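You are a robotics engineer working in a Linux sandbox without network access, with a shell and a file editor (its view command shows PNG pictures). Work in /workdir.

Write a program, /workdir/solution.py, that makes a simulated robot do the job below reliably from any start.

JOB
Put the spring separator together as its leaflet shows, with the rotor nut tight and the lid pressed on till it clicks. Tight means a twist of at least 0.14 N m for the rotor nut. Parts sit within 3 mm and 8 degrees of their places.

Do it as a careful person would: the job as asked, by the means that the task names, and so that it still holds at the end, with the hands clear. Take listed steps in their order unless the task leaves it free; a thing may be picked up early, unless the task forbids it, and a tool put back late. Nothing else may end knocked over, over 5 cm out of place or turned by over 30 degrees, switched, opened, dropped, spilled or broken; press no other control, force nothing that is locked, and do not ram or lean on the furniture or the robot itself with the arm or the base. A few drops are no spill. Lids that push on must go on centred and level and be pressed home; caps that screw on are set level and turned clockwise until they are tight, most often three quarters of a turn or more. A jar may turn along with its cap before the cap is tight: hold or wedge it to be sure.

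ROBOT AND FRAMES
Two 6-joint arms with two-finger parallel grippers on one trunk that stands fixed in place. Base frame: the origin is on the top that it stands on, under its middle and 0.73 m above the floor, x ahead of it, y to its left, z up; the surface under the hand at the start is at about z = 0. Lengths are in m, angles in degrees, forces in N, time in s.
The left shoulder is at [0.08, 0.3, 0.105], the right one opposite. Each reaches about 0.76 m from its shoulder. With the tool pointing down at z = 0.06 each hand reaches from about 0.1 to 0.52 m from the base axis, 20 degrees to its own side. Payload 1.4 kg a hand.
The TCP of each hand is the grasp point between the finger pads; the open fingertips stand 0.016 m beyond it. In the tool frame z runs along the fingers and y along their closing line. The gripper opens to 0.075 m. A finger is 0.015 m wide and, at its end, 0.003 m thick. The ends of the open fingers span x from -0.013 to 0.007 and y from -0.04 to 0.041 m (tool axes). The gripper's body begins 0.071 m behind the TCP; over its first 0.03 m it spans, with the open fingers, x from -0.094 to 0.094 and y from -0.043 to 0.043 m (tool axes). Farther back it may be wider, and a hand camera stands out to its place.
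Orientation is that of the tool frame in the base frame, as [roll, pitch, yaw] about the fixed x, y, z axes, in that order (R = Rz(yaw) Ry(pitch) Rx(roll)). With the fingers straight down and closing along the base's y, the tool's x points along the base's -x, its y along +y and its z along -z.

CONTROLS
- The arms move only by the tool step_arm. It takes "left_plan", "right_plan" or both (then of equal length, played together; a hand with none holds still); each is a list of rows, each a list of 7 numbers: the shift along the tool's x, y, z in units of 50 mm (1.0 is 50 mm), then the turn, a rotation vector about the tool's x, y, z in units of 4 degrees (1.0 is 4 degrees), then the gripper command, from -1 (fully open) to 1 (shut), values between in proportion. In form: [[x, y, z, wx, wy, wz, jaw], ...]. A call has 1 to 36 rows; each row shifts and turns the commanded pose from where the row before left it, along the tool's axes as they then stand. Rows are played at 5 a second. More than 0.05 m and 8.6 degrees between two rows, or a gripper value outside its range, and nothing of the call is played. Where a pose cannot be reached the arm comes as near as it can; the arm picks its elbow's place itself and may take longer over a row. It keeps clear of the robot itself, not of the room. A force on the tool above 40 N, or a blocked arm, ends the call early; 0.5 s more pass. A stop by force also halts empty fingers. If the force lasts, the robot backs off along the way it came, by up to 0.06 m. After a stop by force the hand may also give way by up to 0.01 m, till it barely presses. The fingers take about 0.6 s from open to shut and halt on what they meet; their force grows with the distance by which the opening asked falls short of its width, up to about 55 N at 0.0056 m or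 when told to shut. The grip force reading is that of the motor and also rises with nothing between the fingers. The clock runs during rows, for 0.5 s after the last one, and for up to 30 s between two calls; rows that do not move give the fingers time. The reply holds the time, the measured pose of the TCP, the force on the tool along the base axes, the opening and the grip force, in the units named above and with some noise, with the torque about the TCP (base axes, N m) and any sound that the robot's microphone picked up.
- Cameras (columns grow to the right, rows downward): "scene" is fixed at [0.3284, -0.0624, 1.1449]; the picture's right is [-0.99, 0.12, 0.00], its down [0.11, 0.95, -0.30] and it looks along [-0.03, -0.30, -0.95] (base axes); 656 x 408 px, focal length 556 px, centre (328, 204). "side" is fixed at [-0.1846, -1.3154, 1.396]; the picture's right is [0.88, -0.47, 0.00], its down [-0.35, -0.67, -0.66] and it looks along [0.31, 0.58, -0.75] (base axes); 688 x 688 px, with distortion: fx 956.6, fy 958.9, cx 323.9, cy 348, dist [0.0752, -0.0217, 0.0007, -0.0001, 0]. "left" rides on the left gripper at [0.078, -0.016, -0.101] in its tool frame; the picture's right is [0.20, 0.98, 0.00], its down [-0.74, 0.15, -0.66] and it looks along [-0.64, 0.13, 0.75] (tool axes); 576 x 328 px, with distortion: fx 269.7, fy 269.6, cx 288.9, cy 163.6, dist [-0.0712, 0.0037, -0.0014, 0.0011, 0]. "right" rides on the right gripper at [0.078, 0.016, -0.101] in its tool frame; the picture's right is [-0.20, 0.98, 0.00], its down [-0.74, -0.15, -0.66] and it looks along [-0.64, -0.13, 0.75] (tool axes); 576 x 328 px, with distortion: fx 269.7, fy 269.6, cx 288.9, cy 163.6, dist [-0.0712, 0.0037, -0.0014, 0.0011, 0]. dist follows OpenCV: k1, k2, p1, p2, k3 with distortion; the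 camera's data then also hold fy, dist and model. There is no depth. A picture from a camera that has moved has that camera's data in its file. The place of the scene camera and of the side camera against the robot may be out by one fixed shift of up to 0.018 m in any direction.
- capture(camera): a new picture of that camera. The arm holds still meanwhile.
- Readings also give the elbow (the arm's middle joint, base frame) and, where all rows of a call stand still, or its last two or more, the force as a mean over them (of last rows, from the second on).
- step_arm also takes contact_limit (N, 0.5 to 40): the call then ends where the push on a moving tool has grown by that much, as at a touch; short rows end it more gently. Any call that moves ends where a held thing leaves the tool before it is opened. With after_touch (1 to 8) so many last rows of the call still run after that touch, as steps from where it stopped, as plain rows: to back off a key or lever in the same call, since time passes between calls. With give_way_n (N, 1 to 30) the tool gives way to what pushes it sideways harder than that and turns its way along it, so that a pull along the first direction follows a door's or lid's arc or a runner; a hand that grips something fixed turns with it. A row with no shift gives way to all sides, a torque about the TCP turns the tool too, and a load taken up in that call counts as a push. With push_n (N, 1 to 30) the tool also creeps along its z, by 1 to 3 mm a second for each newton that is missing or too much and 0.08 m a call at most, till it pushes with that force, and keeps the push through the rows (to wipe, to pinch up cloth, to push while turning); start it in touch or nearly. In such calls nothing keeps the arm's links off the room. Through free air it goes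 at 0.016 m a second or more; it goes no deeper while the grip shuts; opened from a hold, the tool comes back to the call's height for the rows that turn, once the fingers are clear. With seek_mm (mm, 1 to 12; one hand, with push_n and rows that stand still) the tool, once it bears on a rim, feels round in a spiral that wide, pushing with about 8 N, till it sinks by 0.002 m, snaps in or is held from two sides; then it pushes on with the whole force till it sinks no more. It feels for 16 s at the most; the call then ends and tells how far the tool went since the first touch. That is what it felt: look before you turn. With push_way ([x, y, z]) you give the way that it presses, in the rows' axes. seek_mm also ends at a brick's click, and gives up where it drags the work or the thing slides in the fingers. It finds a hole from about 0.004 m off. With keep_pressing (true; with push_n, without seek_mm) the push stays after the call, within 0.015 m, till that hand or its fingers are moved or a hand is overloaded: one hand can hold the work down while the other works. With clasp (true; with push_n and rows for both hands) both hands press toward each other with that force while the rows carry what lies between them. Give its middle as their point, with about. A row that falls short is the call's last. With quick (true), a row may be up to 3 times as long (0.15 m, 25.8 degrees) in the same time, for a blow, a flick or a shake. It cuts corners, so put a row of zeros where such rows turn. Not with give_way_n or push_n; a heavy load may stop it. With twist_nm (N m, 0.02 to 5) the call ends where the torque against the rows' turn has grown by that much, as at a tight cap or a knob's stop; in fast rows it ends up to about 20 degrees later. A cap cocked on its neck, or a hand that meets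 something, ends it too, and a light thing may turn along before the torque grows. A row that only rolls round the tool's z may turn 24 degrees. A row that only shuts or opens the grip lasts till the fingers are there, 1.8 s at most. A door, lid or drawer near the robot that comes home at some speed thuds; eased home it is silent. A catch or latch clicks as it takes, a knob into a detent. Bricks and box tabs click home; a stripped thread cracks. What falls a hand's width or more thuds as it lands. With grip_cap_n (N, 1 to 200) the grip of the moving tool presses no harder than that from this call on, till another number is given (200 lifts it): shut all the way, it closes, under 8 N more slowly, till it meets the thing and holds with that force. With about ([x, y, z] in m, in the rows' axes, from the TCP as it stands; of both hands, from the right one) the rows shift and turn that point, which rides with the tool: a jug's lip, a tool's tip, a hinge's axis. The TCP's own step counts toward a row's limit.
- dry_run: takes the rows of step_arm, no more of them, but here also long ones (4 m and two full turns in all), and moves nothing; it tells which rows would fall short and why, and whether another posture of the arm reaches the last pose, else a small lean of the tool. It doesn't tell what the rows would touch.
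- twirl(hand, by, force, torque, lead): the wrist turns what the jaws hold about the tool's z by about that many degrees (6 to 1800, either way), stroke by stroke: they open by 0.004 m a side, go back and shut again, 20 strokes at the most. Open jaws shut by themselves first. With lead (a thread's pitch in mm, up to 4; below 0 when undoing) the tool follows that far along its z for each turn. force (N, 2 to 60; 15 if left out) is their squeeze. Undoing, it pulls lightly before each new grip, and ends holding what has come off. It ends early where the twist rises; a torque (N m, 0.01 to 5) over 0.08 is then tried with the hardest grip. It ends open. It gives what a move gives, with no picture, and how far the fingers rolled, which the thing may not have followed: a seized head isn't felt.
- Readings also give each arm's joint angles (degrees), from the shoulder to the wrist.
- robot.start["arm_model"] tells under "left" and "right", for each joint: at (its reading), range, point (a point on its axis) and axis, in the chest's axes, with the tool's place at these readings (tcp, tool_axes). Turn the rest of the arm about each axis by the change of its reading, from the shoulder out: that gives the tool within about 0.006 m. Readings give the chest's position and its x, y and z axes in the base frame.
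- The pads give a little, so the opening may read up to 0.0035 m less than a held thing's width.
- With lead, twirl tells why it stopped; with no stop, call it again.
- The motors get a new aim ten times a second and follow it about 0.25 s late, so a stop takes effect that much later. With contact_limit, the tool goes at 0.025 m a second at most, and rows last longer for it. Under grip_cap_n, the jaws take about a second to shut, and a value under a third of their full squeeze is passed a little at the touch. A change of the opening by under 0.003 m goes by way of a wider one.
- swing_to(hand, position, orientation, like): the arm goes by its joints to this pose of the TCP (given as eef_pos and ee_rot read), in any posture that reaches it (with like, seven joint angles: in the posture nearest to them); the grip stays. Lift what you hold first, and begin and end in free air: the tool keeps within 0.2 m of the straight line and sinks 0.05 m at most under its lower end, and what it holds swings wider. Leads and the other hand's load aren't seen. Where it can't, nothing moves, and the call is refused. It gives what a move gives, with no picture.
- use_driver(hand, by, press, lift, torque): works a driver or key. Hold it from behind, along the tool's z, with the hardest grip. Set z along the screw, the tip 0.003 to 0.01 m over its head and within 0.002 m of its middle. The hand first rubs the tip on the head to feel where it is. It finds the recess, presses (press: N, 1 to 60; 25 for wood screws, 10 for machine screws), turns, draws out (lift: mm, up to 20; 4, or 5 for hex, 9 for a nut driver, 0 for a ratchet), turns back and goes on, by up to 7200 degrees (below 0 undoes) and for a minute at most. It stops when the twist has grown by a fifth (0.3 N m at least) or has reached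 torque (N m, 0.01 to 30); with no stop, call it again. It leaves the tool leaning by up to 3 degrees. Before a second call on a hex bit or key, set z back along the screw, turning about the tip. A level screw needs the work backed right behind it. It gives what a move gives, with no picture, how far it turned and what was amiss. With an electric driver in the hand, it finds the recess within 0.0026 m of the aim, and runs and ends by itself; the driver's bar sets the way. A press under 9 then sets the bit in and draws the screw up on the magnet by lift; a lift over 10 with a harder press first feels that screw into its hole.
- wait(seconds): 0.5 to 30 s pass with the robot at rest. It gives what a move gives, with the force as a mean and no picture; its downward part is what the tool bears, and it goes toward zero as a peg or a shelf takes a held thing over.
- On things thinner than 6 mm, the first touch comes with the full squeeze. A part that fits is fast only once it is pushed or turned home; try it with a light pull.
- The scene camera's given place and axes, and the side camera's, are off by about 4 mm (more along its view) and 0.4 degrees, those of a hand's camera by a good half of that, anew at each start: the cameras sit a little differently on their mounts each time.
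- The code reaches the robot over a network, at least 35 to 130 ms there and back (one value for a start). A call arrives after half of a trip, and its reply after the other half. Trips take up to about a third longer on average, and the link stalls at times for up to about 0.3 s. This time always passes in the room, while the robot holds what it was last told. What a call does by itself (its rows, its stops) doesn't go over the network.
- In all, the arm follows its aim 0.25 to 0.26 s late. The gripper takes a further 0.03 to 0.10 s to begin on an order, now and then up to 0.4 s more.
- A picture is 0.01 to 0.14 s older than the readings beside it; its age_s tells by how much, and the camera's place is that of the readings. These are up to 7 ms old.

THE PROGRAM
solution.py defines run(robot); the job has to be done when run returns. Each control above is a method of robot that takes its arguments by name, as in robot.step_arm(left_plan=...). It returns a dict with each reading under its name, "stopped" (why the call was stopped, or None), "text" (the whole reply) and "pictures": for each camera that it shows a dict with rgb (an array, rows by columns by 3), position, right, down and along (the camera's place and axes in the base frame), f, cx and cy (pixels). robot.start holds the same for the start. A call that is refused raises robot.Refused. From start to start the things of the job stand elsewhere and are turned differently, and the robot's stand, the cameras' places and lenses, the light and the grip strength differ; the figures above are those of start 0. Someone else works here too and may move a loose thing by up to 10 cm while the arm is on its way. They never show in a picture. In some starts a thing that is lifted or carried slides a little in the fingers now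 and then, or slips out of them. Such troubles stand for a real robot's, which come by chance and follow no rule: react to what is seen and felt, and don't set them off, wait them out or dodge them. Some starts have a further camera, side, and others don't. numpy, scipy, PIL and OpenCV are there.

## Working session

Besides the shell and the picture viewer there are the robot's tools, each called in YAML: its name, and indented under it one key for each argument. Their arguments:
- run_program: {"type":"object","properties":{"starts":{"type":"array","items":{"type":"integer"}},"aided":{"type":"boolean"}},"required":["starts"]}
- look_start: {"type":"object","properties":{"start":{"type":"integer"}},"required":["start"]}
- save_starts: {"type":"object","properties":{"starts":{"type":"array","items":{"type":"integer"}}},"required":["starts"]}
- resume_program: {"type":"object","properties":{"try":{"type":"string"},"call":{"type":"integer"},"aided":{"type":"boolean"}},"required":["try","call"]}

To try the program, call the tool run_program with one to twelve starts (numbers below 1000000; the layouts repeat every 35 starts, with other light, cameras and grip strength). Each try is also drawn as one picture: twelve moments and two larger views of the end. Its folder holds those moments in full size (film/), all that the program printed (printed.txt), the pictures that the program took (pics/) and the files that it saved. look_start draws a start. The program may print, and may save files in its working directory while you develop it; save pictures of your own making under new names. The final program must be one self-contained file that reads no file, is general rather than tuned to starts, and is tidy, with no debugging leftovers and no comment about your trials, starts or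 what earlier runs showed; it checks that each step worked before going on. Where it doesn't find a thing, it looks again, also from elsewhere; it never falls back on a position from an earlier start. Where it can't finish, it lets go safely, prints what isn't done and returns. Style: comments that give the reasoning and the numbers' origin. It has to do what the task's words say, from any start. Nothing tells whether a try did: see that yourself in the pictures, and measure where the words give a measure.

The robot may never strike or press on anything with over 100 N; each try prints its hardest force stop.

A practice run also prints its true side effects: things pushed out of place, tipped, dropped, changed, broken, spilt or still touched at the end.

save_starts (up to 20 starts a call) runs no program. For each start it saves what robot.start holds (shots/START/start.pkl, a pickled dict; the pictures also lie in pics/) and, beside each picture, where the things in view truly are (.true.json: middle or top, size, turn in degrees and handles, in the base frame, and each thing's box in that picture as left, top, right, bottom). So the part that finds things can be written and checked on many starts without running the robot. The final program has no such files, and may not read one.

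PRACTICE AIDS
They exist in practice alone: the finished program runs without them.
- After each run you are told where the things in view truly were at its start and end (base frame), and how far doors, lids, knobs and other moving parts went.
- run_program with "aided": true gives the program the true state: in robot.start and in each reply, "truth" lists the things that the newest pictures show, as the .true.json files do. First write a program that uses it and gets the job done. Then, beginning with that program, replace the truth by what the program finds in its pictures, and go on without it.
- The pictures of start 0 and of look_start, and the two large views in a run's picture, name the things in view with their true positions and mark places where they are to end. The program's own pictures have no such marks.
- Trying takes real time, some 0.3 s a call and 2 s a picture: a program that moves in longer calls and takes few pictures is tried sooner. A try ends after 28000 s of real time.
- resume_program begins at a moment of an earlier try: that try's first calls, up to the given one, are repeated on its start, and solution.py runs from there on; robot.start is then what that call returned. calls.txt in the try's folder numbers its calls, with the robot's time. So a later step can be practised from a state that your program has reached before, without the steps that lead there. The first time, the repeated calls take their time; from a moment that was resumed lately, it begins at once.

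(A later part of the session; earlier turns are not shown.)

```bash
cd /workdir && cat src/p3_view.py
```

```text
# ---------------------------------------------------------------- pictures

# Colours as log(red / green), log(blue / green) and log(green), each less the
# table's in the same picture, which takes out the camera's cast and exposure.
# Each entry holds the middle and the spread of the three.
COLOURS = {
    'blue': ((-0.72, 0.82, -0.6), (0.22, 0.16, 0.8)),
    'orange': ((0.46, -0.65, -0.25), (0.12, 0.35, 0.6)),
    'grey': ((-0.23, 0.27, 0.05), (0.035, 0.045, 0.3)),
    'steel': ((-0.20, 0.24, 0.3), (0.045, 0.055, 0.33)),
    'cream': ((-0.16, 0.135, 0.35), (0.03, 0.04, 0.3)),
    'black': ((-0.18, 0.24, -0.72), (0.055, 0.07, 0.28)),
    'paper': ((-0.20, 0.21, 0.55), (0.04, 0.05, 0.25)),
    'wood': ((0.08, -0.12, -0.15), (0.025, 0.05, 0.4)),
}
FAR = 3000.0  # beyond everything on the table


class View:
    """One picture, taken by `rig` at `joints`. A `pose` is in the camera's frame, a `place` in the base frame."""

    def __init__(self, picture, rig, joints):
        self.rig, self.joints = rig, joints
        self.rgb = picture['rgb'].astype(np.float32)
        self.size = np.array(self.rgb.shape[1::-1])
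        self.focal = np.array([picture['f'], picture.get('fy', picture['f'])])
        self.centre = np.array([picture['cx'], picture['cy']]) - 0.5  # counted from a pixel's middle
        self.lens = np.array(picture.get('dist', np.zeros(5)), float)
        self.robot_depth = np.full(self.rgb.shape[:2], FAR, np.float32)
        self.tints = {}
        self.refresh()

    def refresh(self):
        """Take up what has been learnt of the camera's errors."""
        self.pose = self.rig.camera(self.joints, self.rig.errors)
        self.from_base = inverse(self.pose)

    def project(self, points):
        depth = np.where(points[..., 2] > 10, points[..., 2], np.nan)
        x, y = points[..., 0] / depth, points[..., 1] / depth
        k1, k2, p1, p2, k3 = self.lens
        r = x * x + y * y
        gain = np.where(r < 3, 1 + r * (k1 + r * (k2 + r * k3)), np.nan)  # the lens model folds back far out
        return np.stack([x * gain + 2 * p1 * x * y + p2 * (r + 2 * x * x),
                         y * gain + 2 * p2 * x * y + p1 * (r + 2 * y * y)], -1) * self.focal + self.centre

    def rays(self, pixels):
        flat = ((np.asarray(pixels, float) - self.centre) / self.focal).reshape(-1, 1, 2)
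        flat = cv2.undistortPoints(flat, np.eye(3), self.lens).reshape(-1, 2)
        return unit(np.c_[flat, np.ones(len(flat))])

    def shows(self, points):
        """Which points lie in the picture and not behind the robot."""
        pixels = np.nan_to_num(self.project(points), nan=-1)
        inside = ((pixels > 3) & (pixels < self.size - 4)).all(-1)
        u, v = np.round(pixels * inside[:, None]).astype(int).T
        return inside & (length(points) < self.robot_depth[v, u])

    def cover_balls(self, centres, radii):
        pixels, far = self.project(centres), length(centres)
        for i in np.argsort(-far):
            if far[i] > 2 * radii[i] and np.isfinite(pixels[i]).all():
                size = radii[i] * self.focal[0] / centres[i, 2]
                cv2.circle(self.robot_depth, tuple(pixels[i].astype(int)), int(size) + 1, float(far[i]), -1)

    def cover_block(self, corners, margin):
        pixels = self.project(corners)
        outline = cv2.convexHull(pixels[np.isfinite(pixels).all(1)].astype(np.int32))
        cv2.fillConvexPoly(self.robot_depth, outline, 0)
        cv2.polylines(self.robot_depth, [outline], True, 0, 2 * margin)

    @cached_property
    def sharp(self):
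        """Log brightness, so that an edge counts the same in shade and in sun; 20 keeps the grain of black down."""
        return np.log(cv2.GaussianBlur(self.rgb, (0, 0), 0.6) + 20)

    @cached_property
    def hues(self):
        red, green, blue = np.moveaxis(np.log(cv2.GaussianBlur(self.rgb, (0, 0), 0.9) + 8), -1, 0)
        hues = np.dstack([red - green, blue - green, green])
        spots = apply(self.from_base, TABLE_GRID)
        u, v = np.round(self.project(spots[self.shows(spots)])).astype(int).T
        found = hues[v, u]
        brown = found[(found[:, 0] - found[:, 1] > 0.3) & (np.abs(found[:, 0] - 0.25) < 0.2)]
        return hues - (np.median(brown, 0) if len(brown) > 10 else (0.25, -0.33, 4.7))

    def tint(self, colour):
        """From 0 to 1, how well each pixel has this colour."""
        if colour not in self.tints:
            middle, spread = np.float32(COLOURS[colour])
            off = (((self.hues - middle) / spread) ** 2).sum(-1)
            self.tints[colour] = np.float32((self.robot_depth == FAR) / (1 + (off / 6) ** 3))
        return self.tints[colour]

    @cached_property
    def ridges(self):
        """From 0 to 1, how clearly an edge crosses each pixel, for eight directions of its normal."""
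        image = cv2.GaussianBlur(self.sharp, (0, 0), 0.7)
        gx, gy = cv2.Sobel(image, -1, 1, 0) / 8, cv2.Sobel(image, -1, 0, 1) / 8
        slopes = np.float32([length(gx * np.cos(a) + gy * np.sin(a)) for a in np.arange(8) * np.pi / 8])
        clear = np.maximum(slopes - np.roll(slopes, 4, 0), 0)
        return clear / (clear + 0.04)

    def outline(self, shape, pose, others):
        """The edge points to be seen: on the shape, in the picture, their normals there, and their share of all."""
        eye = inverse(pose)[:3, 3]
        points, tangents = shape.edges(eye)
        # Points closer than two pixels would only repeat each other.
        stride = max(1, round(2 * length(eye - shape.middle) / (shape.pitch * self.focal[0])))
        points, tangents = points[::stride], tangents[::stride]
        keep = np.flatnonzero(~shape.hides(eye, points))
        whole = max(len(keep), 1)
        keep = keep[self.shows(apply(pose, points[keep]))]
        keep = keep[~hidden_by(others, apply(pose, points[keep]))]
        pixels = self.project(apply(pose, points[keep]))
        along = unit(self.project(apply(pose, points[keep] + 0.1 * tangents[keep])) - pixels)
        return points[keep], pixels, np.c_[-along[:, 1], along[:, 0]], len(keep) / whole

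    def slopes(self, pose, points, twists):
        """How the points' pixels move with each twist."""
        return 100 * (self.project(apply(pose @ motion(0.01 * twists), points)) - self.project(apply(pose, points)))

    def sweep(self, thing, pose, others, ways):
        """Slide the model to and fro by two twists; gives the best score (0 to 1) and the pose that has it."""
        points, pixels, normals, share = self.outline(thing.shape, pose, others)
        if len(points) < 12:
            return 0.0, pose
        some = slice(None, None, 1 + len(points) // 150)
        points, pixels, normals = points[some], pixels[some], normals[some]
        slopes = np.nan_to_num(self.slopes(pose, points, ways))
        first, second = (np.linspace(-1, 1, 2 * int(np.clip(length(slope).mean() / 2, 3, 30)) + 1)  # 2 px steps
                         for slope in slopes)
        moves = first[:, None, None, None] * slopes[0] + second[:, None, None] * slopes[1]

        def sample(maps, layer, at):
            u, v = np.moveaxis((moves + at + 0.5).astype(np.int32), -1, 0)
            return maps[layer, np.clip(v, 0, self.size[1] - 1), np.clip(u, 0, self.size[0] - 1)]

        # The thing's colour should be on the model beside each edge, and not off it.
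        back, sides = inverse(pose), (pixels + 2 * normals, pixels - 2 * normals)
        on = thing.shape.hides(back[:3, 3], apply(back, FAR * self.rays(np.vstack(sides))))
        tints = np.concatenate([sample(self.tint(thing.colour)[None], 0, side) for side in sides], -1)
        colour = tints @ np.where(on, 1 / max(on.sum(), 1), -0.7 / max((~on).sum(), 1))
        way = np.round(np.arctan2(normals[:, 1], normals[:, 0]) * 8 / np.pi).astype(int) % 8
        score = 0.65 * sample(self.ridges, way, pixels).mean(-1) + 0.35 * colour
        i, j = np.unravel_index(score.argmax(), score.shape)
        return float(score.max()) * min(1, 0.6 + share), pose @ motion(first[i] * ways[0] + second[j] * ways[1])

    def find_on_table(self, thing, seed, lies, others, reach, swing):
        """The best score and place within `reach` of the seed and a turn of `swing`, in ever finer rounds."""
        place, period = shift(seed) @ lies, thing.period if abs(lies[2, 2]) > 0.99 else 360
        size = thing.shape.radius * self.focal[0] / length(self.pose[:3, 3] - place[:3, 3])
        step = np.clip(300 / size, 2, 15)  # moves the model's rim by five pixels
        near = 4 * thing.shape.radius / size
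        for reach, swing, step in ((reach, swing, 3 * step), (max(reach / 3, near), swing, step),
                                   (near, 0.7 * step, step / 3)):
            count = int(min(swing, period / 2) / step + 0.5)
            pivot = shift((place @ inverse(lies))[:3, 3])
            turned = pivot @ turn(Z, step * np.arange(-count, count + 1)) @ inverse(pivot) @ place
            score, pose = best_of(self.sweep(thing, self.from_base @ T, others, np.c_[reach * T[:2, :3], np.zeros((2, 3))])
                                  for T in turned)
            place = self.pose @ pose
        return score, place

    def find_near(self, thing, pose, others, doubt):
        """The best fit within three standard deviations; `doubt` is the pose's covariance in the thing's frame."""
        points, _, normals, _ = self.outline(thing.shape, pose, others)
        if len(points) < 12:
            return None
        # Search along the ways of being wrong that move the edges most.
        root = np.linalg.cholesky(doubt)
        moves = np.nan_to_num((self.slopes(pose, points, root.T) * normals).sum(-1))
        ways, sizes, _ = np.linalg.svd(moves, full_matrices=False)
        ways, pixels = 3 * (root @ ways).T, 3 * sizes / np.sqrt(len(points))
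        for share, pair, outer in ((1, [0, 1], 2), (0.4, [0, 1], 3), (0.4, [2, 3], 4), (0.15, [0, 1], 5)):
            count = int(min(share * pixels[outer] / 2.5, 5))
            score, pose = best_of(self.sweep(thing, pose @ motion(share * t * ways[outer]), others, share * ways[pair])
                                  for t in np.arange(-count, count + 1) / max(count, 1))
            if pixels[0] < 8:
                break
        return self.align(thing, pose, others, doubt, score)

    def blobs(self, thing, others):
        """Places on the table with much of the thing's colour, the best first."""
        xs, ys = (np.arange(TABLE_GRID[0, i], TABLE_GRID[-1, i], 4) for i in (0, 1))
        height = apply(thing.rests[0], thing.shape.middle[None])[0, 2]
        spots = np.stack(np.meshgrid(xs, ys, height, indexing='ij'), -1).reshape(-1, 3)
        points = apply(self.from_base, spots)
        clear = np.flatnonzero(self.shows(points))
        clear = clear[~hidden_by(others, points[clear])]
        u, v = np.round(self.project(points[clear])).astype(int).T
        plan = np.zeros((len(xs), len(ys)), np.float32)
        plan.flat[clear] = self.tint(thing.colour)[v, u]
        size = thing.shape.radius / 4
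        plan = cv2.GaussianBlur(plan, (0, 0), 0.4 * size) - 0.7 * cv2.GaussianBlur(plan, (0, 0), size)
        window = np.ones((2 * int(0.7 * size) + 1,) * 2)
        peaks = np.flatnonzero((plan == cv2.dilate(plan, window)) & (plan > 0.08))
        return spots[peaks[np.argsort(-plan.flat[peaks])]] * [1, 1, 0]

    def nearest_edges(self, pixels, normals, width):
        """How far along each normal the likeliest edge lies, and how strong it is."""
        t = np.arange(-np.ceil(2.5 * width) - 1, np.ceil(2.5 * width) + 1.01, 0.5)
        profile = 0
        for aside in (-1, 0, 1):
            grid = np.float32((pixels + aside * normals[:, ::-1] * [-1, 1])[:, None] + t[:, None] * normals[:, None])
            profile = profile + cv2.remap(self.sharp, grid, None, cv2.INTER_LINEAR, borderMode=cv2.BORDER_REPLICATE)
        # Back from the log: an edge lies where the plain brightness is half way.
        level = np.exp(profile / 3)
        slope = length((level[:, 2:] - level[:, :-2]) / level.mean(1, keepdims=True))
        before, peak, after, t = slope[:, :-2], slope[:, 1:-1], slope[:, 2:], t[2:-2]
        merit = np.where((peak >= before) & (peak > after), np.sqrt(peak) * np.exp(-0.5 * (t / width) ** 2), 0)
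        pick = np.arange(len(pixels)), merit.argmax(1)
        found = merit[pick] > 0
        bend = np.minimum(before[pick] - 2 * peak[pick] + after[pick], -1e-9)
        return t[pick[1]] + 0.25 * found * (before[pick] - after[pick]) / bend, peak[pick] * found

    def align(self, thing, pose, others, doubt, score):
        """Pull the model onto the picture's edges, to a fraction of a pixel."""
        start, firmness = pose, inverse(doubt)
        for width in (2, 1.5, 1.2, 1, 1):
            points, pixels, normals, share = self.outline(thing.shape, pose, others)
            if len(points) < 12:
                return None
            gaps, strength = self.nearest_edges(pixels, normals, width)
            J = np.nan_to_num((self.slopes(pose, points, np.eye(6)) * normals).sum(-1).T)
            step, home = np.zeros(6), twist_of(inverse(pose) @ start)
            for _ in range(4):
                weight = np.minimum(strength / 0.12, 1) / (1 + ((gaps - J @ step) / (0.5 * width)) ** 2) / width ** 2
                H, b = J.T @ (J * weight[:, None]), J.T @ (weight * gaps)
                step = np.linalg.solve(H + firmness, b + firmness @ home)
            pose = pose @ motion(step)
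        matched = np.mean((np.abs(gaps - J @ step) < 0.7) & (strength > 0.03))
        return Fit(self, pose, H, b - H @ step, score * matched, share)


class Fit(NamedTuple):
    view: View
    pose: np.ndarray
    H: np.ndarray   # what the edges alone say: a twist x from this pose costs x'Hx - 2b'x
    b: np.ndarray
    merit: float    # right fits have 0.5 to 0.8, wrong ones seldom over 0.35
    share: float    # how much of the thing is in view


def best_of(scored):
    return max(scored, key=lambda pair: pair[0])


def hidden_by(others, points):
    """Which points (camera frame) lie behind one of the other (shape, pose) pairs."""
    hidden, ways = np.zeros(len(points), bool), unit(points)
    for shape, pose in others:
        middle = apply(pose, shape.middle[None])[0]
        near = length(np.cross(ways, middle)) < shape.radius
        if near.any():
            back = inverse(pose)
            hidden[near] |= shape.hides(back[:3, 3], apply(back, points[near]))
    return hidden


# The part of the table that the two arms can reach, every 20 mm.
TABLE_GRID = np.array([(x, y, 0.0) for x in range(0, 661, 20) for y in range(-720, 501, 20)])
```

```bash
cd /workdir && cat src/p4_arm.py src/p5_world.py
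```

```text
# ---------------------------------------------------------------- cameras and arms

class FixedCamera:
    """The scene or side camera: up to 18 mm and about 0.4 degrees from its given place."""

    def __init__(self, name, picture):
        self.name = name
        self.given = frame([picture['right'], picture['down'], picture['along']], picture['position'])
        self.spread = np.array([10, 10, 10, 0.4, 0.4, 0.4])
        self.errors = np.zeros(6)

    def camera(self, joints, errors):
        return self.given @ motion(errors + 0 * joints)


def finger_points():
    """One finger, with y counted outward from its pad: a plate, 12 mm wide and 3 thick at the tip.

    Its front edge is straight, its back slants at 45 degrees and it thickens
    toward the root, as side pictures of the gripper show.
    """
    points = []
    for z in (16, 13, 10, 6, 2, -3, -9, -16, -24, -32, -42, -52, -60):
        back = np.interp(-z, [-16, 32, 42], [-9, -58, -92])
        thick = np.interp(-z, [-16, 17, 52], [3, 10, 27])
        for x in np.linspace(back, 4, 2 + int((4 - back) / (5 if z > -10 else 10))):
            points += [(x, 0, z), (x, thick, z)]
    return np.array(points)


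FINGER = finger_points()
TIP = 16       # the fingertips, beyond the TCP
TIP_MIDDLE = -2.5  # their middle, along the tool's x
WIDEST = 75    # the full opening
PALM = np.array([(x, y, -72, 15) for x in (-82, -58, -34, -10) for y in (-40, -14, 14, 40)]
                + [(-44, 0, z, 31) for z in (-100, -130, -160, -190)])
PALM_FACE = np.array([(x, y, z) for x in (-94, -4) for y in (-66, 66) for z in (-62, -90)])
# The post between the arms: a round foot, then a tube that leans back.
POLE = np.array([(0, 0, z, 54) for z in (10, 40)] + [(-0.36 * (z - 90), 0, z, 34) for z in range(90, 600, 35)])


class Chain:
    """The kinematics of one arm as its readings have them."""

    def __init__(self, start, side):
        model, chest = start['arm_model'][side], np.array(start['chest position'])
        real = [i for i, (low, high) in enumerate(model['range']) if high > low]
        self.at, self.limits = np.array(model['at'])[real], np.array(model['range'])[real]
        self.points = P = 1000 * (np.array(model['point'])[real] + chest)
        self.axes = A = unit(np.array(model['axis'])[real])
        self.tool = frame(model['tool_axes'], np.array(model['tcp']) + chest)
        # A turning base, three parallel hinges, and two wrist axes that meet: this has a closed inverse.
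        wrist = P[5] + A[5] * ((P[4] - P[5]) @ A[5])
        self.wrist = apply(inverse(self.tool), wrist[None])[0]
        out = unit((wrist - P[0]) * [1, 1, 0])
        across = np.cross(Z, out)
        self.shoulder = (P[1] - P[0]) @ out, P[1][2]
        self.links = [length(np.cross(P[i + 1] - P[i], across)) for i in (1, 2)]
        self.links.append(abs((wrist - P[3]) @ np.cross(across, A[4])))
        pointing = self.tool[:3, 2]
        self.signs = np.sign([A[0] @ Z, *(A[1:4] @ across), A[4] @ np.cross(pointing, across), A[5] @ pointing])
        self.zero = self.at - self.signs * self._angles(self.tool)
        # Balls that hold the links, each with the joint that carries it; the wrist's motor stands out along its axis.
        balls = [(0, P[0] * [1, 1, 0] + h * Z, 42) for h in (30, 70, 110)]
        balls += [(i, P[i] + t * (P[i + 1] - P[i]), 38) for i in (1, 2) for t in np.linspace(0, 1, 7)]
        above = np.cross(unit(P[3] - P[2]), across)  # the forearm leaves the elbow 60 mm above this line
        balls += [(2, P[2] + t * (P[3] - P[2]) + 60 * (1 - t) * above, 38) for t in (0.15, 0.35, 0.55)]
        balls += [(3, wrist + d * unit(P[4] - wrist), 33) for d in (45, 75)]
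        self.carriers, self.balls, self.radii = map(np.array, zip(*balls))

    def _angles(self, T):
        R = T[..., :3, :3]
        wrist = T[..., :3, 3] + R @ self.wrist - self.points[0] * [1, 1, 0]
        out = unit(wrist * [1, 1, 0])
        across, pointing = np.cross(Z, out), R[..., 2]
        pitch = np.arctan2((pointing * out).sum(-1), -pointing[..., 2])
        aside = np.arcsin(np.clip((pointing * across).sum(-1), -1, 1))
        upper, fore, last = self.links
        r = length(wrist[..., :2]) - last * np.sin(pitch) - self.shoulder[0]
        h = wrist[..., 2] + last * np.cos(pitch) - self.shoulder[1]
        span = np.hypot(r, h)
        with np.errstate(invalid='ignore'):
            lift = np.arctan2(r, h) - np.arccos((upper ** 2 + span ** 2 - fore ** 2) / (2 * upper * span))
            elbow = np.arccos((span ** 2 - upper ** 2 - fore ** 2) / (2 * upper * fore))
        hinge = out * np.cos(pitch)[..., None] + Z * np.sin(pitch)[..., None]
        roll = np.arctan2((R[..., 1] * hinge).sum(-1), -(R[..., 0] * hinge).sum(-1))
        swing = np.arctan2(out[..., 1], out[..., 0])
        return np.degrees(np.stack([swing, lift, elbow, np.pi - pitch - lift - elbow, aside, roll], -1))

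    def joints_for(self, T):
        """The joint angles for tool poses; NaN where the arm is too short."""
        return self.zero + self.signs * self._angles(T)

    def margin(self, joints):
        """Degrees to the nearest end of a joint."""
        return np.nan_to_num(np.minimum(joints - self.limits[:, 0], self.limits[:, 1] - joints).min(-1), nan=-99)

    def moved(self, joints):
        """How each link has moved since the start."""
        F = turn(self.axes, joints - self.at)
        F[..., :3, 3] = self.points - (F[..., :3, :3] @ self.points[..., None])[..., 0]
        for i in range(1, 6):
            F[..., i, :, :] = F[..., i - 1, :, :] @ F[..., i, :, :]
        return F

    def forward(self, joints):
        return self.moved(joints)[..., 5, :, :] @ self.tool

    def loads(self, joints):
        """The torque of the arm's own weight on each joint (N m), from rough masses of the links."""
        F, P = self.moved(joints), self.points
        masses = np.array([0, 1.2, 1.0, 0.45, 0.4, 0.7])
        middles = np.vstack([(P[:-1] + P[1:]) / 2, apply(self.tool, np.array([[-40.0, 0, -100]]))])
        middles, points = (apply(F, p[:, None])[..., 0, :] for p in (middles, P))
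        beyond = np.triu(np.ones((6, 6))) * masses
        levers = beyond @ middles - beyond.sum(1)[:, None] * points
        axes = (F[..., :3, :3] @ self.axes[..., None])[..., 0]
        return (axes * np.cross(levers, -9.81e-3 * Z)).sum(-1)


class Arm:
    """An arm with what is known of its errors. Poses here are true ones; the robot gets them as it reads them."""

    # The errors, with how large they may be: the foot's shift and tilt, each
    # joint's zero, how much it gives per N m, and the camera's seat on the hand.
    FOOT, ZERO, GIVE, SEAT = slice(0, 6), slice(6, 12), slice(12, 18), slice(18, 24)
    spread = np.array([6, 6, 3, 0.6, 0.6, 0.01,
                       1, 1, 1, 3, 3, 3,
                       0.001, 0.1, 0.1, 0.4, 0.4, 0.4,
                       2, 2, 2, 0.4, 0.4, 0.4])

    def __init__(self, robot, side):
        self.robot, self.name = robot, side
        self.chain = Chain(robot.start, side)
        picture = robot.start['pictures'][side]
        self.seat = inverse(self.chain.tool) @ frame(
            [picture['right'], picture['down'], picture['along']], picture['position'])
        lens = self.seat[:3, 3] - 12 * self.seat[:3, 2]
        stalk = [(*(lens * [t, t, 1]), 8) for t in (0, 0.2, 0.4, 0.6)]
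        self.body = np.vstack([PALM, stalk, [(*lens, 21)]])
        self.foot = self.chain.points[0] * [1, 1, 0]
        self.errors = np.zeros(len(self.spread))
        self.gap = WIDEST   # the opening that is asked for
        self.load = None    # the thing in the fingers
        self.grip = None    # and its pose in the tool's frame
        self.read(robot.start)
        self.aim = self.chain.forward(self.joints)  # the pose that the motors are told

    def read(self, reply):
        self.reply = reply
        R = Rotation.from_euler('xyz', reply[self.name + '_ee_rot'], degrees=True).as_matrix()
        self.joints = self.chain.joints_for(frame(R.T, reply[self.name + '_eef_pos']))
        self.opening = 1000 * reply[self.name + '_opening']
        self.force = np.array(reply[self.name + '_ft_force'])

    def _bent(self, joints, errors):
        return joints + errors[..., self.ZERO] + errors[..., self.GIVE] * self.chain.loads(joints)

    def _stand(self, errors):
        return shift(self.foot) @ motion(errors[..., self.FOOT]) @ shift(-self.foot)

    def tool(self, joints, errors=None):
        errors = self.errors if errors is None else errors
        return self._stand(errors) @ self.chain.forward(self._bent(joints, errors))

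    def camera(self, joints, errors):
        return self.tool(joints, errors) @ self.seat @ motion(errors[..., self.SEAT])

    @property
    def pose(self):
        return self.tool(self.joints)

    @property
    def told(self):
        """Where the tool would be if the soft joints didn't trail their command."""
        return self.tool(self.chain.joints_for(self.aim))

    @property
    def eye(self):
        """The camera's pose in the tool's frame."""
        return self.seat @ motion(self.errors[self.SEAT])

    def joints_for(self, T):
        """The readings at which the tool truly is at T."""
        bent = self.chain.joints_for(inverse(self._stand(self.errors)) @ T)
        known = np.nan_to_num(bent)
        joints = known
        for _ in range(3):
            joints = joints + known - self._bent(joints, self.errors)
        return joints + 0 * bent

    def eased(self, T, pivot=None):
        """T, tipped outward just enough for the wrist's range, which ends first high up.

        The pivot (tool frame) stays put: the load's foot, or else the fingertips.
        """
        if pivot is None:
            pivot = self.grip[:3, 3] if self.load else TIP * Z
        point = T[..., :3, 3] + (T[..., :3, :3] @ pivot[..., None])[..., 0]
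        axis, tip, eased = np.cross(unit((point - self.foot) * [1, 1, 0]), Z), 0, T
        for _ in range(3):
            over = np.nan_to_num(self.joints_for(eased)[..., 3] - self.chain.limits[3, 1] + 2)
            tip = np.clip(tip + over / 1.5, 0, 10)  # a degree of lean unbends the wrist by about 1.5
            eased = shift(point) @ turn(axis, tip) @ shift(-point) @ T
        return eased

    def link_balls(self, joints):
        F = self._stand(self.errors) @ self.chain.moved(self._bent(joints, self.errors))
        return apply(F[..., self.chain.carriers, :, :], self.chain.balls[:, None])[..., 0, :]

    @staticmethod
    def fingers(gap):
        one = FINGER + gap / 2 * Y
        return one, one * [1, -1, 1]

    def hand(self, gap):
        """Balls (x, y, z, radius) that stand for the hand, in the tool's frame."""
        points = np.vstack(self.fingers(gap))
        return np.vstack([np.c_[points, np.zeros(len(points))], self.body])

    def outside(self):
        """The same for the hand as it is, with its load."""
        if not self.load:
            return self.hand(self.gap)
        points = apply(self.grip, self.load.shape.points[::6])
        return np.vstack([np.c_[points, np.zeros(len(points))], self.hand(self.opening)])

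    def balls(self):
        """Balls for the whole arm as it stands, in the base frame."""
        hand = self.hand(self.opening)
        return np.vstack([np.c_[apply(self.pose, hand[:, :3]), hand[:, 3]],
                          np.c_[self.link_balls(self.joints), self.chain.radii]])

    def play(self, path, **options):
        """Go through these joint readings, one a row; tells whether the last was reached without a stop."""
        path = np.reshape(path, (-1, 6))
        if self.chain.margin(path).min() < -1:
            raise Setback('the %s arm does not reach that far' % self.name)
        poses = np.vstack([self.aim[None], self.chain.forward(path)])
        steps = twist_of(inverse(poses[:-1]) @ poses[1:]) / [50, 50, 50, 4, 4, 4]
        rows = np.c_[steps, np.full(len(steps), 1 - 2 * self.gap / WIDEST)].tolist()
        for first in range(0, len(rows), 36):
            self.read(self.robot.step_arm(**{self.name + '_plan': rows[first:first + 36]}, **options))
            if self.reply['stopped'] or any('out of reach' in key for key in self.reply):
                self.aim = self.chain.forward(self.joints)
                return False
        self.aim = poses[-1]
        return True

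    def line(self, goal, step=6, **options):
        """Tell the tool to go straight to a pose, by `step` mm (or degrees) a row at most."""
        told = self.told
        count = int(length(twist_of(inverse(told) @ goal).reshape(2, 3)).max() / step) + 1
        return self.play(self.joints_for(between(told, goal, np.arange(1, count + 1) / count)), **options)

    def settle(self, goal, within=0.8):
        """Go to a pose in free air, and take out what the joints trail by."""
        goal = self.eased(goal)
        self.line(goal)
        for _ in range(6):
            miss = twist_of(inverse(self.pose) @ goal)
            if length(miss[:3]) < within:
                return
            self.line(self.told @ motion(0.8 * miss))

    def jaws(self, gap, **options):
        self.gap = gap
        self.play([self.chain.joints_for(self.aim)] * 3, **options)

    def joint_line(self, start, end, step=30):
        """Readings from `start` to `end`, so close that no row goes over `step` mm or 7 degrees."""
        poses = self.chain.forward(np.linspace(start, end, 21))
        moves = twist_of(inverse(poses[:-1]) @ poses[1:])
        count = 20 * max(length(moves[:, :3]).max() / step, length(moves[:, 3:]).max() / 7)
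        return np.linspace(start, end, int(count) + 2)[1:]


# ---------------------------------------------------------------- what is where

# How sure a place is, as a shift and a turn about the base axes.
STANDING = np.array([30, 30, 0.2, 0.2, 0.2, 30])   # flat on the table, anywhere
PROPPED = np.array([30, 30, 4, 8, 8, 30])          # perhaps on the edge of something
SEATED = np.array([1.5, 1.5, 1, 1.5, 1.5, 3])       # in its seat, with the play that it has there
SLIDE = np.array([2, 0.5, 2, 1.5, 4, 1.5])         # in the fingers, along and about the tool's axes
LEEWAY = np.array([1, 1, 1, 1.5, 1.5, 1.5])        # added when searching, in case of a nudge
WOBBLE = np.array([0.2, 0.2, 0.2, 0.06, 0.06, 0.06])  # what the arm's error model leaves unexplained


class Spot:
    """One place of a thing, from being put there until being moved. Its pictures stay true for the arms' errors."""

    def __init__(self, pose, spread):
        self.pose, self.first, self.spread = pose, pose, spread
        self.seen_by = set()
        own = np.kron(np.eye(2), pose[:3, :3])
        self.firmness = own.T @ np.diag(1 / spread ** 2.0) @ own


class Thing:
    def __init__(self, name, shape, colour, period, rests=(np.eye(4),)):
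        """It looks the same after a turn by `period` (0 if round); `rests` are the ways it can lie on the table."""
        self.name, self.shape, self.colour, self.period, self.rests = name, shape, colour, period, rests
        self.spot = None
        self.seated = False
        self.let_downs = []  # places where it was expected and wasn't

    @property
    def pose(self):
        return self.spot.pose

    @property
    def middle(self):
        return apply(self.pose, self.shape.middle[None])[0]


class Grasp(NamedTuple):
    pose: np.ndarray  # of the tool, in the part's frame
    width: float
    cost: float


class Part(Thing):
    """A thing to be fitted: how it is held, and where it goes."""
    grasps = ()

    def held(self, width, faces, depths, asides=(0,), cost=0, leans=np.arange(0, 136, 7.5)):
        """Add grasps, leaning every way. The pads close across `width` along the y of the frames `faces`,
        with the fingertips `depths` beyond their origins; the deeper the better."""
        choices = product(range(len(faces)), np.union1d(leans, np.negative(leans)), depths, asides)
        face, lean, deep, aside = np.transpose(list(choices))
        poses = faces[face.astype(int)] @ turn(Y, lean) @ DOWN @ shift(np.c_[aside - TIP_MIDDLE, 0 * deep, deep - TIP])
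        # The fingers have to miss the rest of the part, open or shut, even when 1.5 mm too deep.
        fingers = np.vstack(Arm.fingers(width + 2) + Arm.fingers(width + 16)) + 1.5 * Z
        points = apply(poses, fingers[fingers[:, 2] > -45]).astype(np.float32)
        free = self.shape.distance(points.reshape(-1, 3)).reshape(len(poses), -1).min(1) > 0.3
        costs = cost + 2 * (max(depths) - deep) + np.abs(aside - np.median(asides))
        self.grasps += tuple(Grasp(pose, width, cost) for pose, cost in zip(poses[free], costs[free]))

    def fitted(self, carrier, at, entries, over):
        """Its foot comes to lie `at` in the carrier's frame. It comes straight down from `over` mm
        higher, and has to be on its mark at each of the heights `entries`."""
        self.carrier, self.seat, self.entries, self.over = carrier, shift(at), entries, over

    @property
    def place(self):
        return (self.carrier.pose if self.carrier.seated else self.carrier.place) @ self.seat

    @property
    def turns(self):
        """The turns about its axis that make no difference."""
        return turn(Z, np.arange(0, 360, self.period or 15))


def adjoint(T):
    """Takes a small twist in T's own frame to the frame that T is given in."""
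    R = T[:3, :3]
    return np.block([[R, np.radians(np.cross(T[:3, 3], R.T).T)], [np.zeros((3, 3)), R]])


class Survey:
    """All fits so far, solved together for the places of the things and the errors of the cameras and arms."""

    def __init__(self, rigs):
        self.rigs, self.spots, self.sightings = rigs, [], []
        self.solve()

    @staticmethod
    def _whitened(fit):
        """The fit as six equations of unit noise, root @ twist = target, allowing for the camera's wobble."""
        A = adjoint(inverse(fit.pose))
        keep = inverse(np.eye(6) + fit.H @ A @ np.diag(WOBBLE ** 2) @ A.T)
        values, vectors = np.linalg.eigh(keep @ fit.H)
        roots = np.sqrt(np.maximum(values, 1e-4))
        return roots[:, None] * vectors.T, vectors.T @ keep @ fit.b / roots

    def surprise(self, fit, spot):
        """Chi squared of the fit against what was known; about 6 if the thing is still at this spot."""
        root, target = self._whitened(fit)
        miss = target - root @ twist_of(inverse(fit.view.pose @ fit.pose) @ spot.pose)
        return miss @ np.linalg.solve(np.eye(6) + root @ self.doubt(fit.view, spot) @ root.T, miss)

    def add(self, fit, spot):
        if spot not in self.spots:
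            self.spots.append(spot)
        self.sightings.append((fit.view.rig, fit.view.joints, spot, fit.pose, *self._whitened(fit)))
        self.solve()
        fit.view.refresh()

    def _columns(self, owner):
        first = 0
        for other in self.rigs + self.spots:
            size = 6 if isinstance(other, Spot) else len(other.errors)
            if other is owner:
                return np.arange(first, first + size)
            first += size

    @staticmethod
    def _offsets(rig, joints, places, seen):
        """The twist from each fit to where the survey has the thing, and its change with the rig's errors."""
        errors = rig.errors + 1e-3 * np.eye(len(rig.errors) + 1)[:, None, 1:]
        twists = twist_of(inverse(rig.camera(joints, errors) @ seen) @ places)
        return twists[0], np.moveaxis(twists[1:] - twists[0], 0, -1) / 1e-3

    def solve(self, rounds=2):
        size = sum(len(rig.errors) for rig in self.rigs) + 6 * len(self.spots)
        columns = {owner: self._columns(owner) for owner in self.rigs + self.spots}
        for lap in range(rounds):
            H, b = np.zeros((size, size)), np.zeros(size)
            for spot in self.spots:
                H[np.ix_(columns[spot], columns[spot])] = spot.firmness
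                b[columns[spot]] = spot.firmness @ twist_of(inverse(spot.pose) @ spot.first)
            for rig in self.rigs:
                H[columns[rig], columns[rig]] = 1 / rig.spread ** 2
                b[columns[rig]] = -rig.errors / rig.spread ** 2
                own = [sighting for sighting in self.sightings if sighting[0] is rig]
                if not own:
                    continue
                _, joints, spots, seen, roots, wanted = zip(*own)
                offsets, slopes = self._offsets(rig, np.array(joints), np.array([s.pose for s in spots]), np.array(seen))
                for i, (spot, root, target) in enumerate(zip(spots, roots, wanted)):
                    miss = target - root @ offsets[i]
                    J = np.hstack([root @ slopes[i], root])
                    # A fit that disagrees with all the rest is a wrong one; a new one gets its say first.
                    fresh = lap == 0 and own[i] is self.sightings[-1]
                    weight = 1 if fresh else 1 / (1 + miss @ miss / 30)
                    both = np.r_[columns[rig], columns[spot]]
                    H[np.ix_(both, both)] += weight * J.T @ J
                    b[both] += weight * J.T @ miss
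            self.covariance = inverse(H)
            step = self.covariance @ b
            for rig in self.rigs:
                rig.errors = rig.errors + step[columns[rig]]
            for spot in self.spots:
                spot.pose = spot.pose @ motion(step[columns[spot]])

    def doubt(self, view, spot):
        """The covariance of a spot's pose as this view should see it, in the thing's frame."""
        seen = view.from_base @ spot.pose
        slopes = self._offsets(view.rig, view.joints[None], spot.pose, seen)[1][0]
        A, rig = adjoint(inverse(seen)), self._columns(view.rig)
        doubt = A @ np.diag(WOBBLE ** 2) @ A.T
        if spot not in self.spots:
            return doubt + slopes @ self.covariance[np.ix_(rig, rig)] @ slopes.T + inverse(spot.firmness)
        J, both = np.hstack([slopes, np.eye(6)]), np.r_[rig, self._columns(spot)]
        return doubt + J @ self.covariance[np.ix_(both, both)] @ J.T
```

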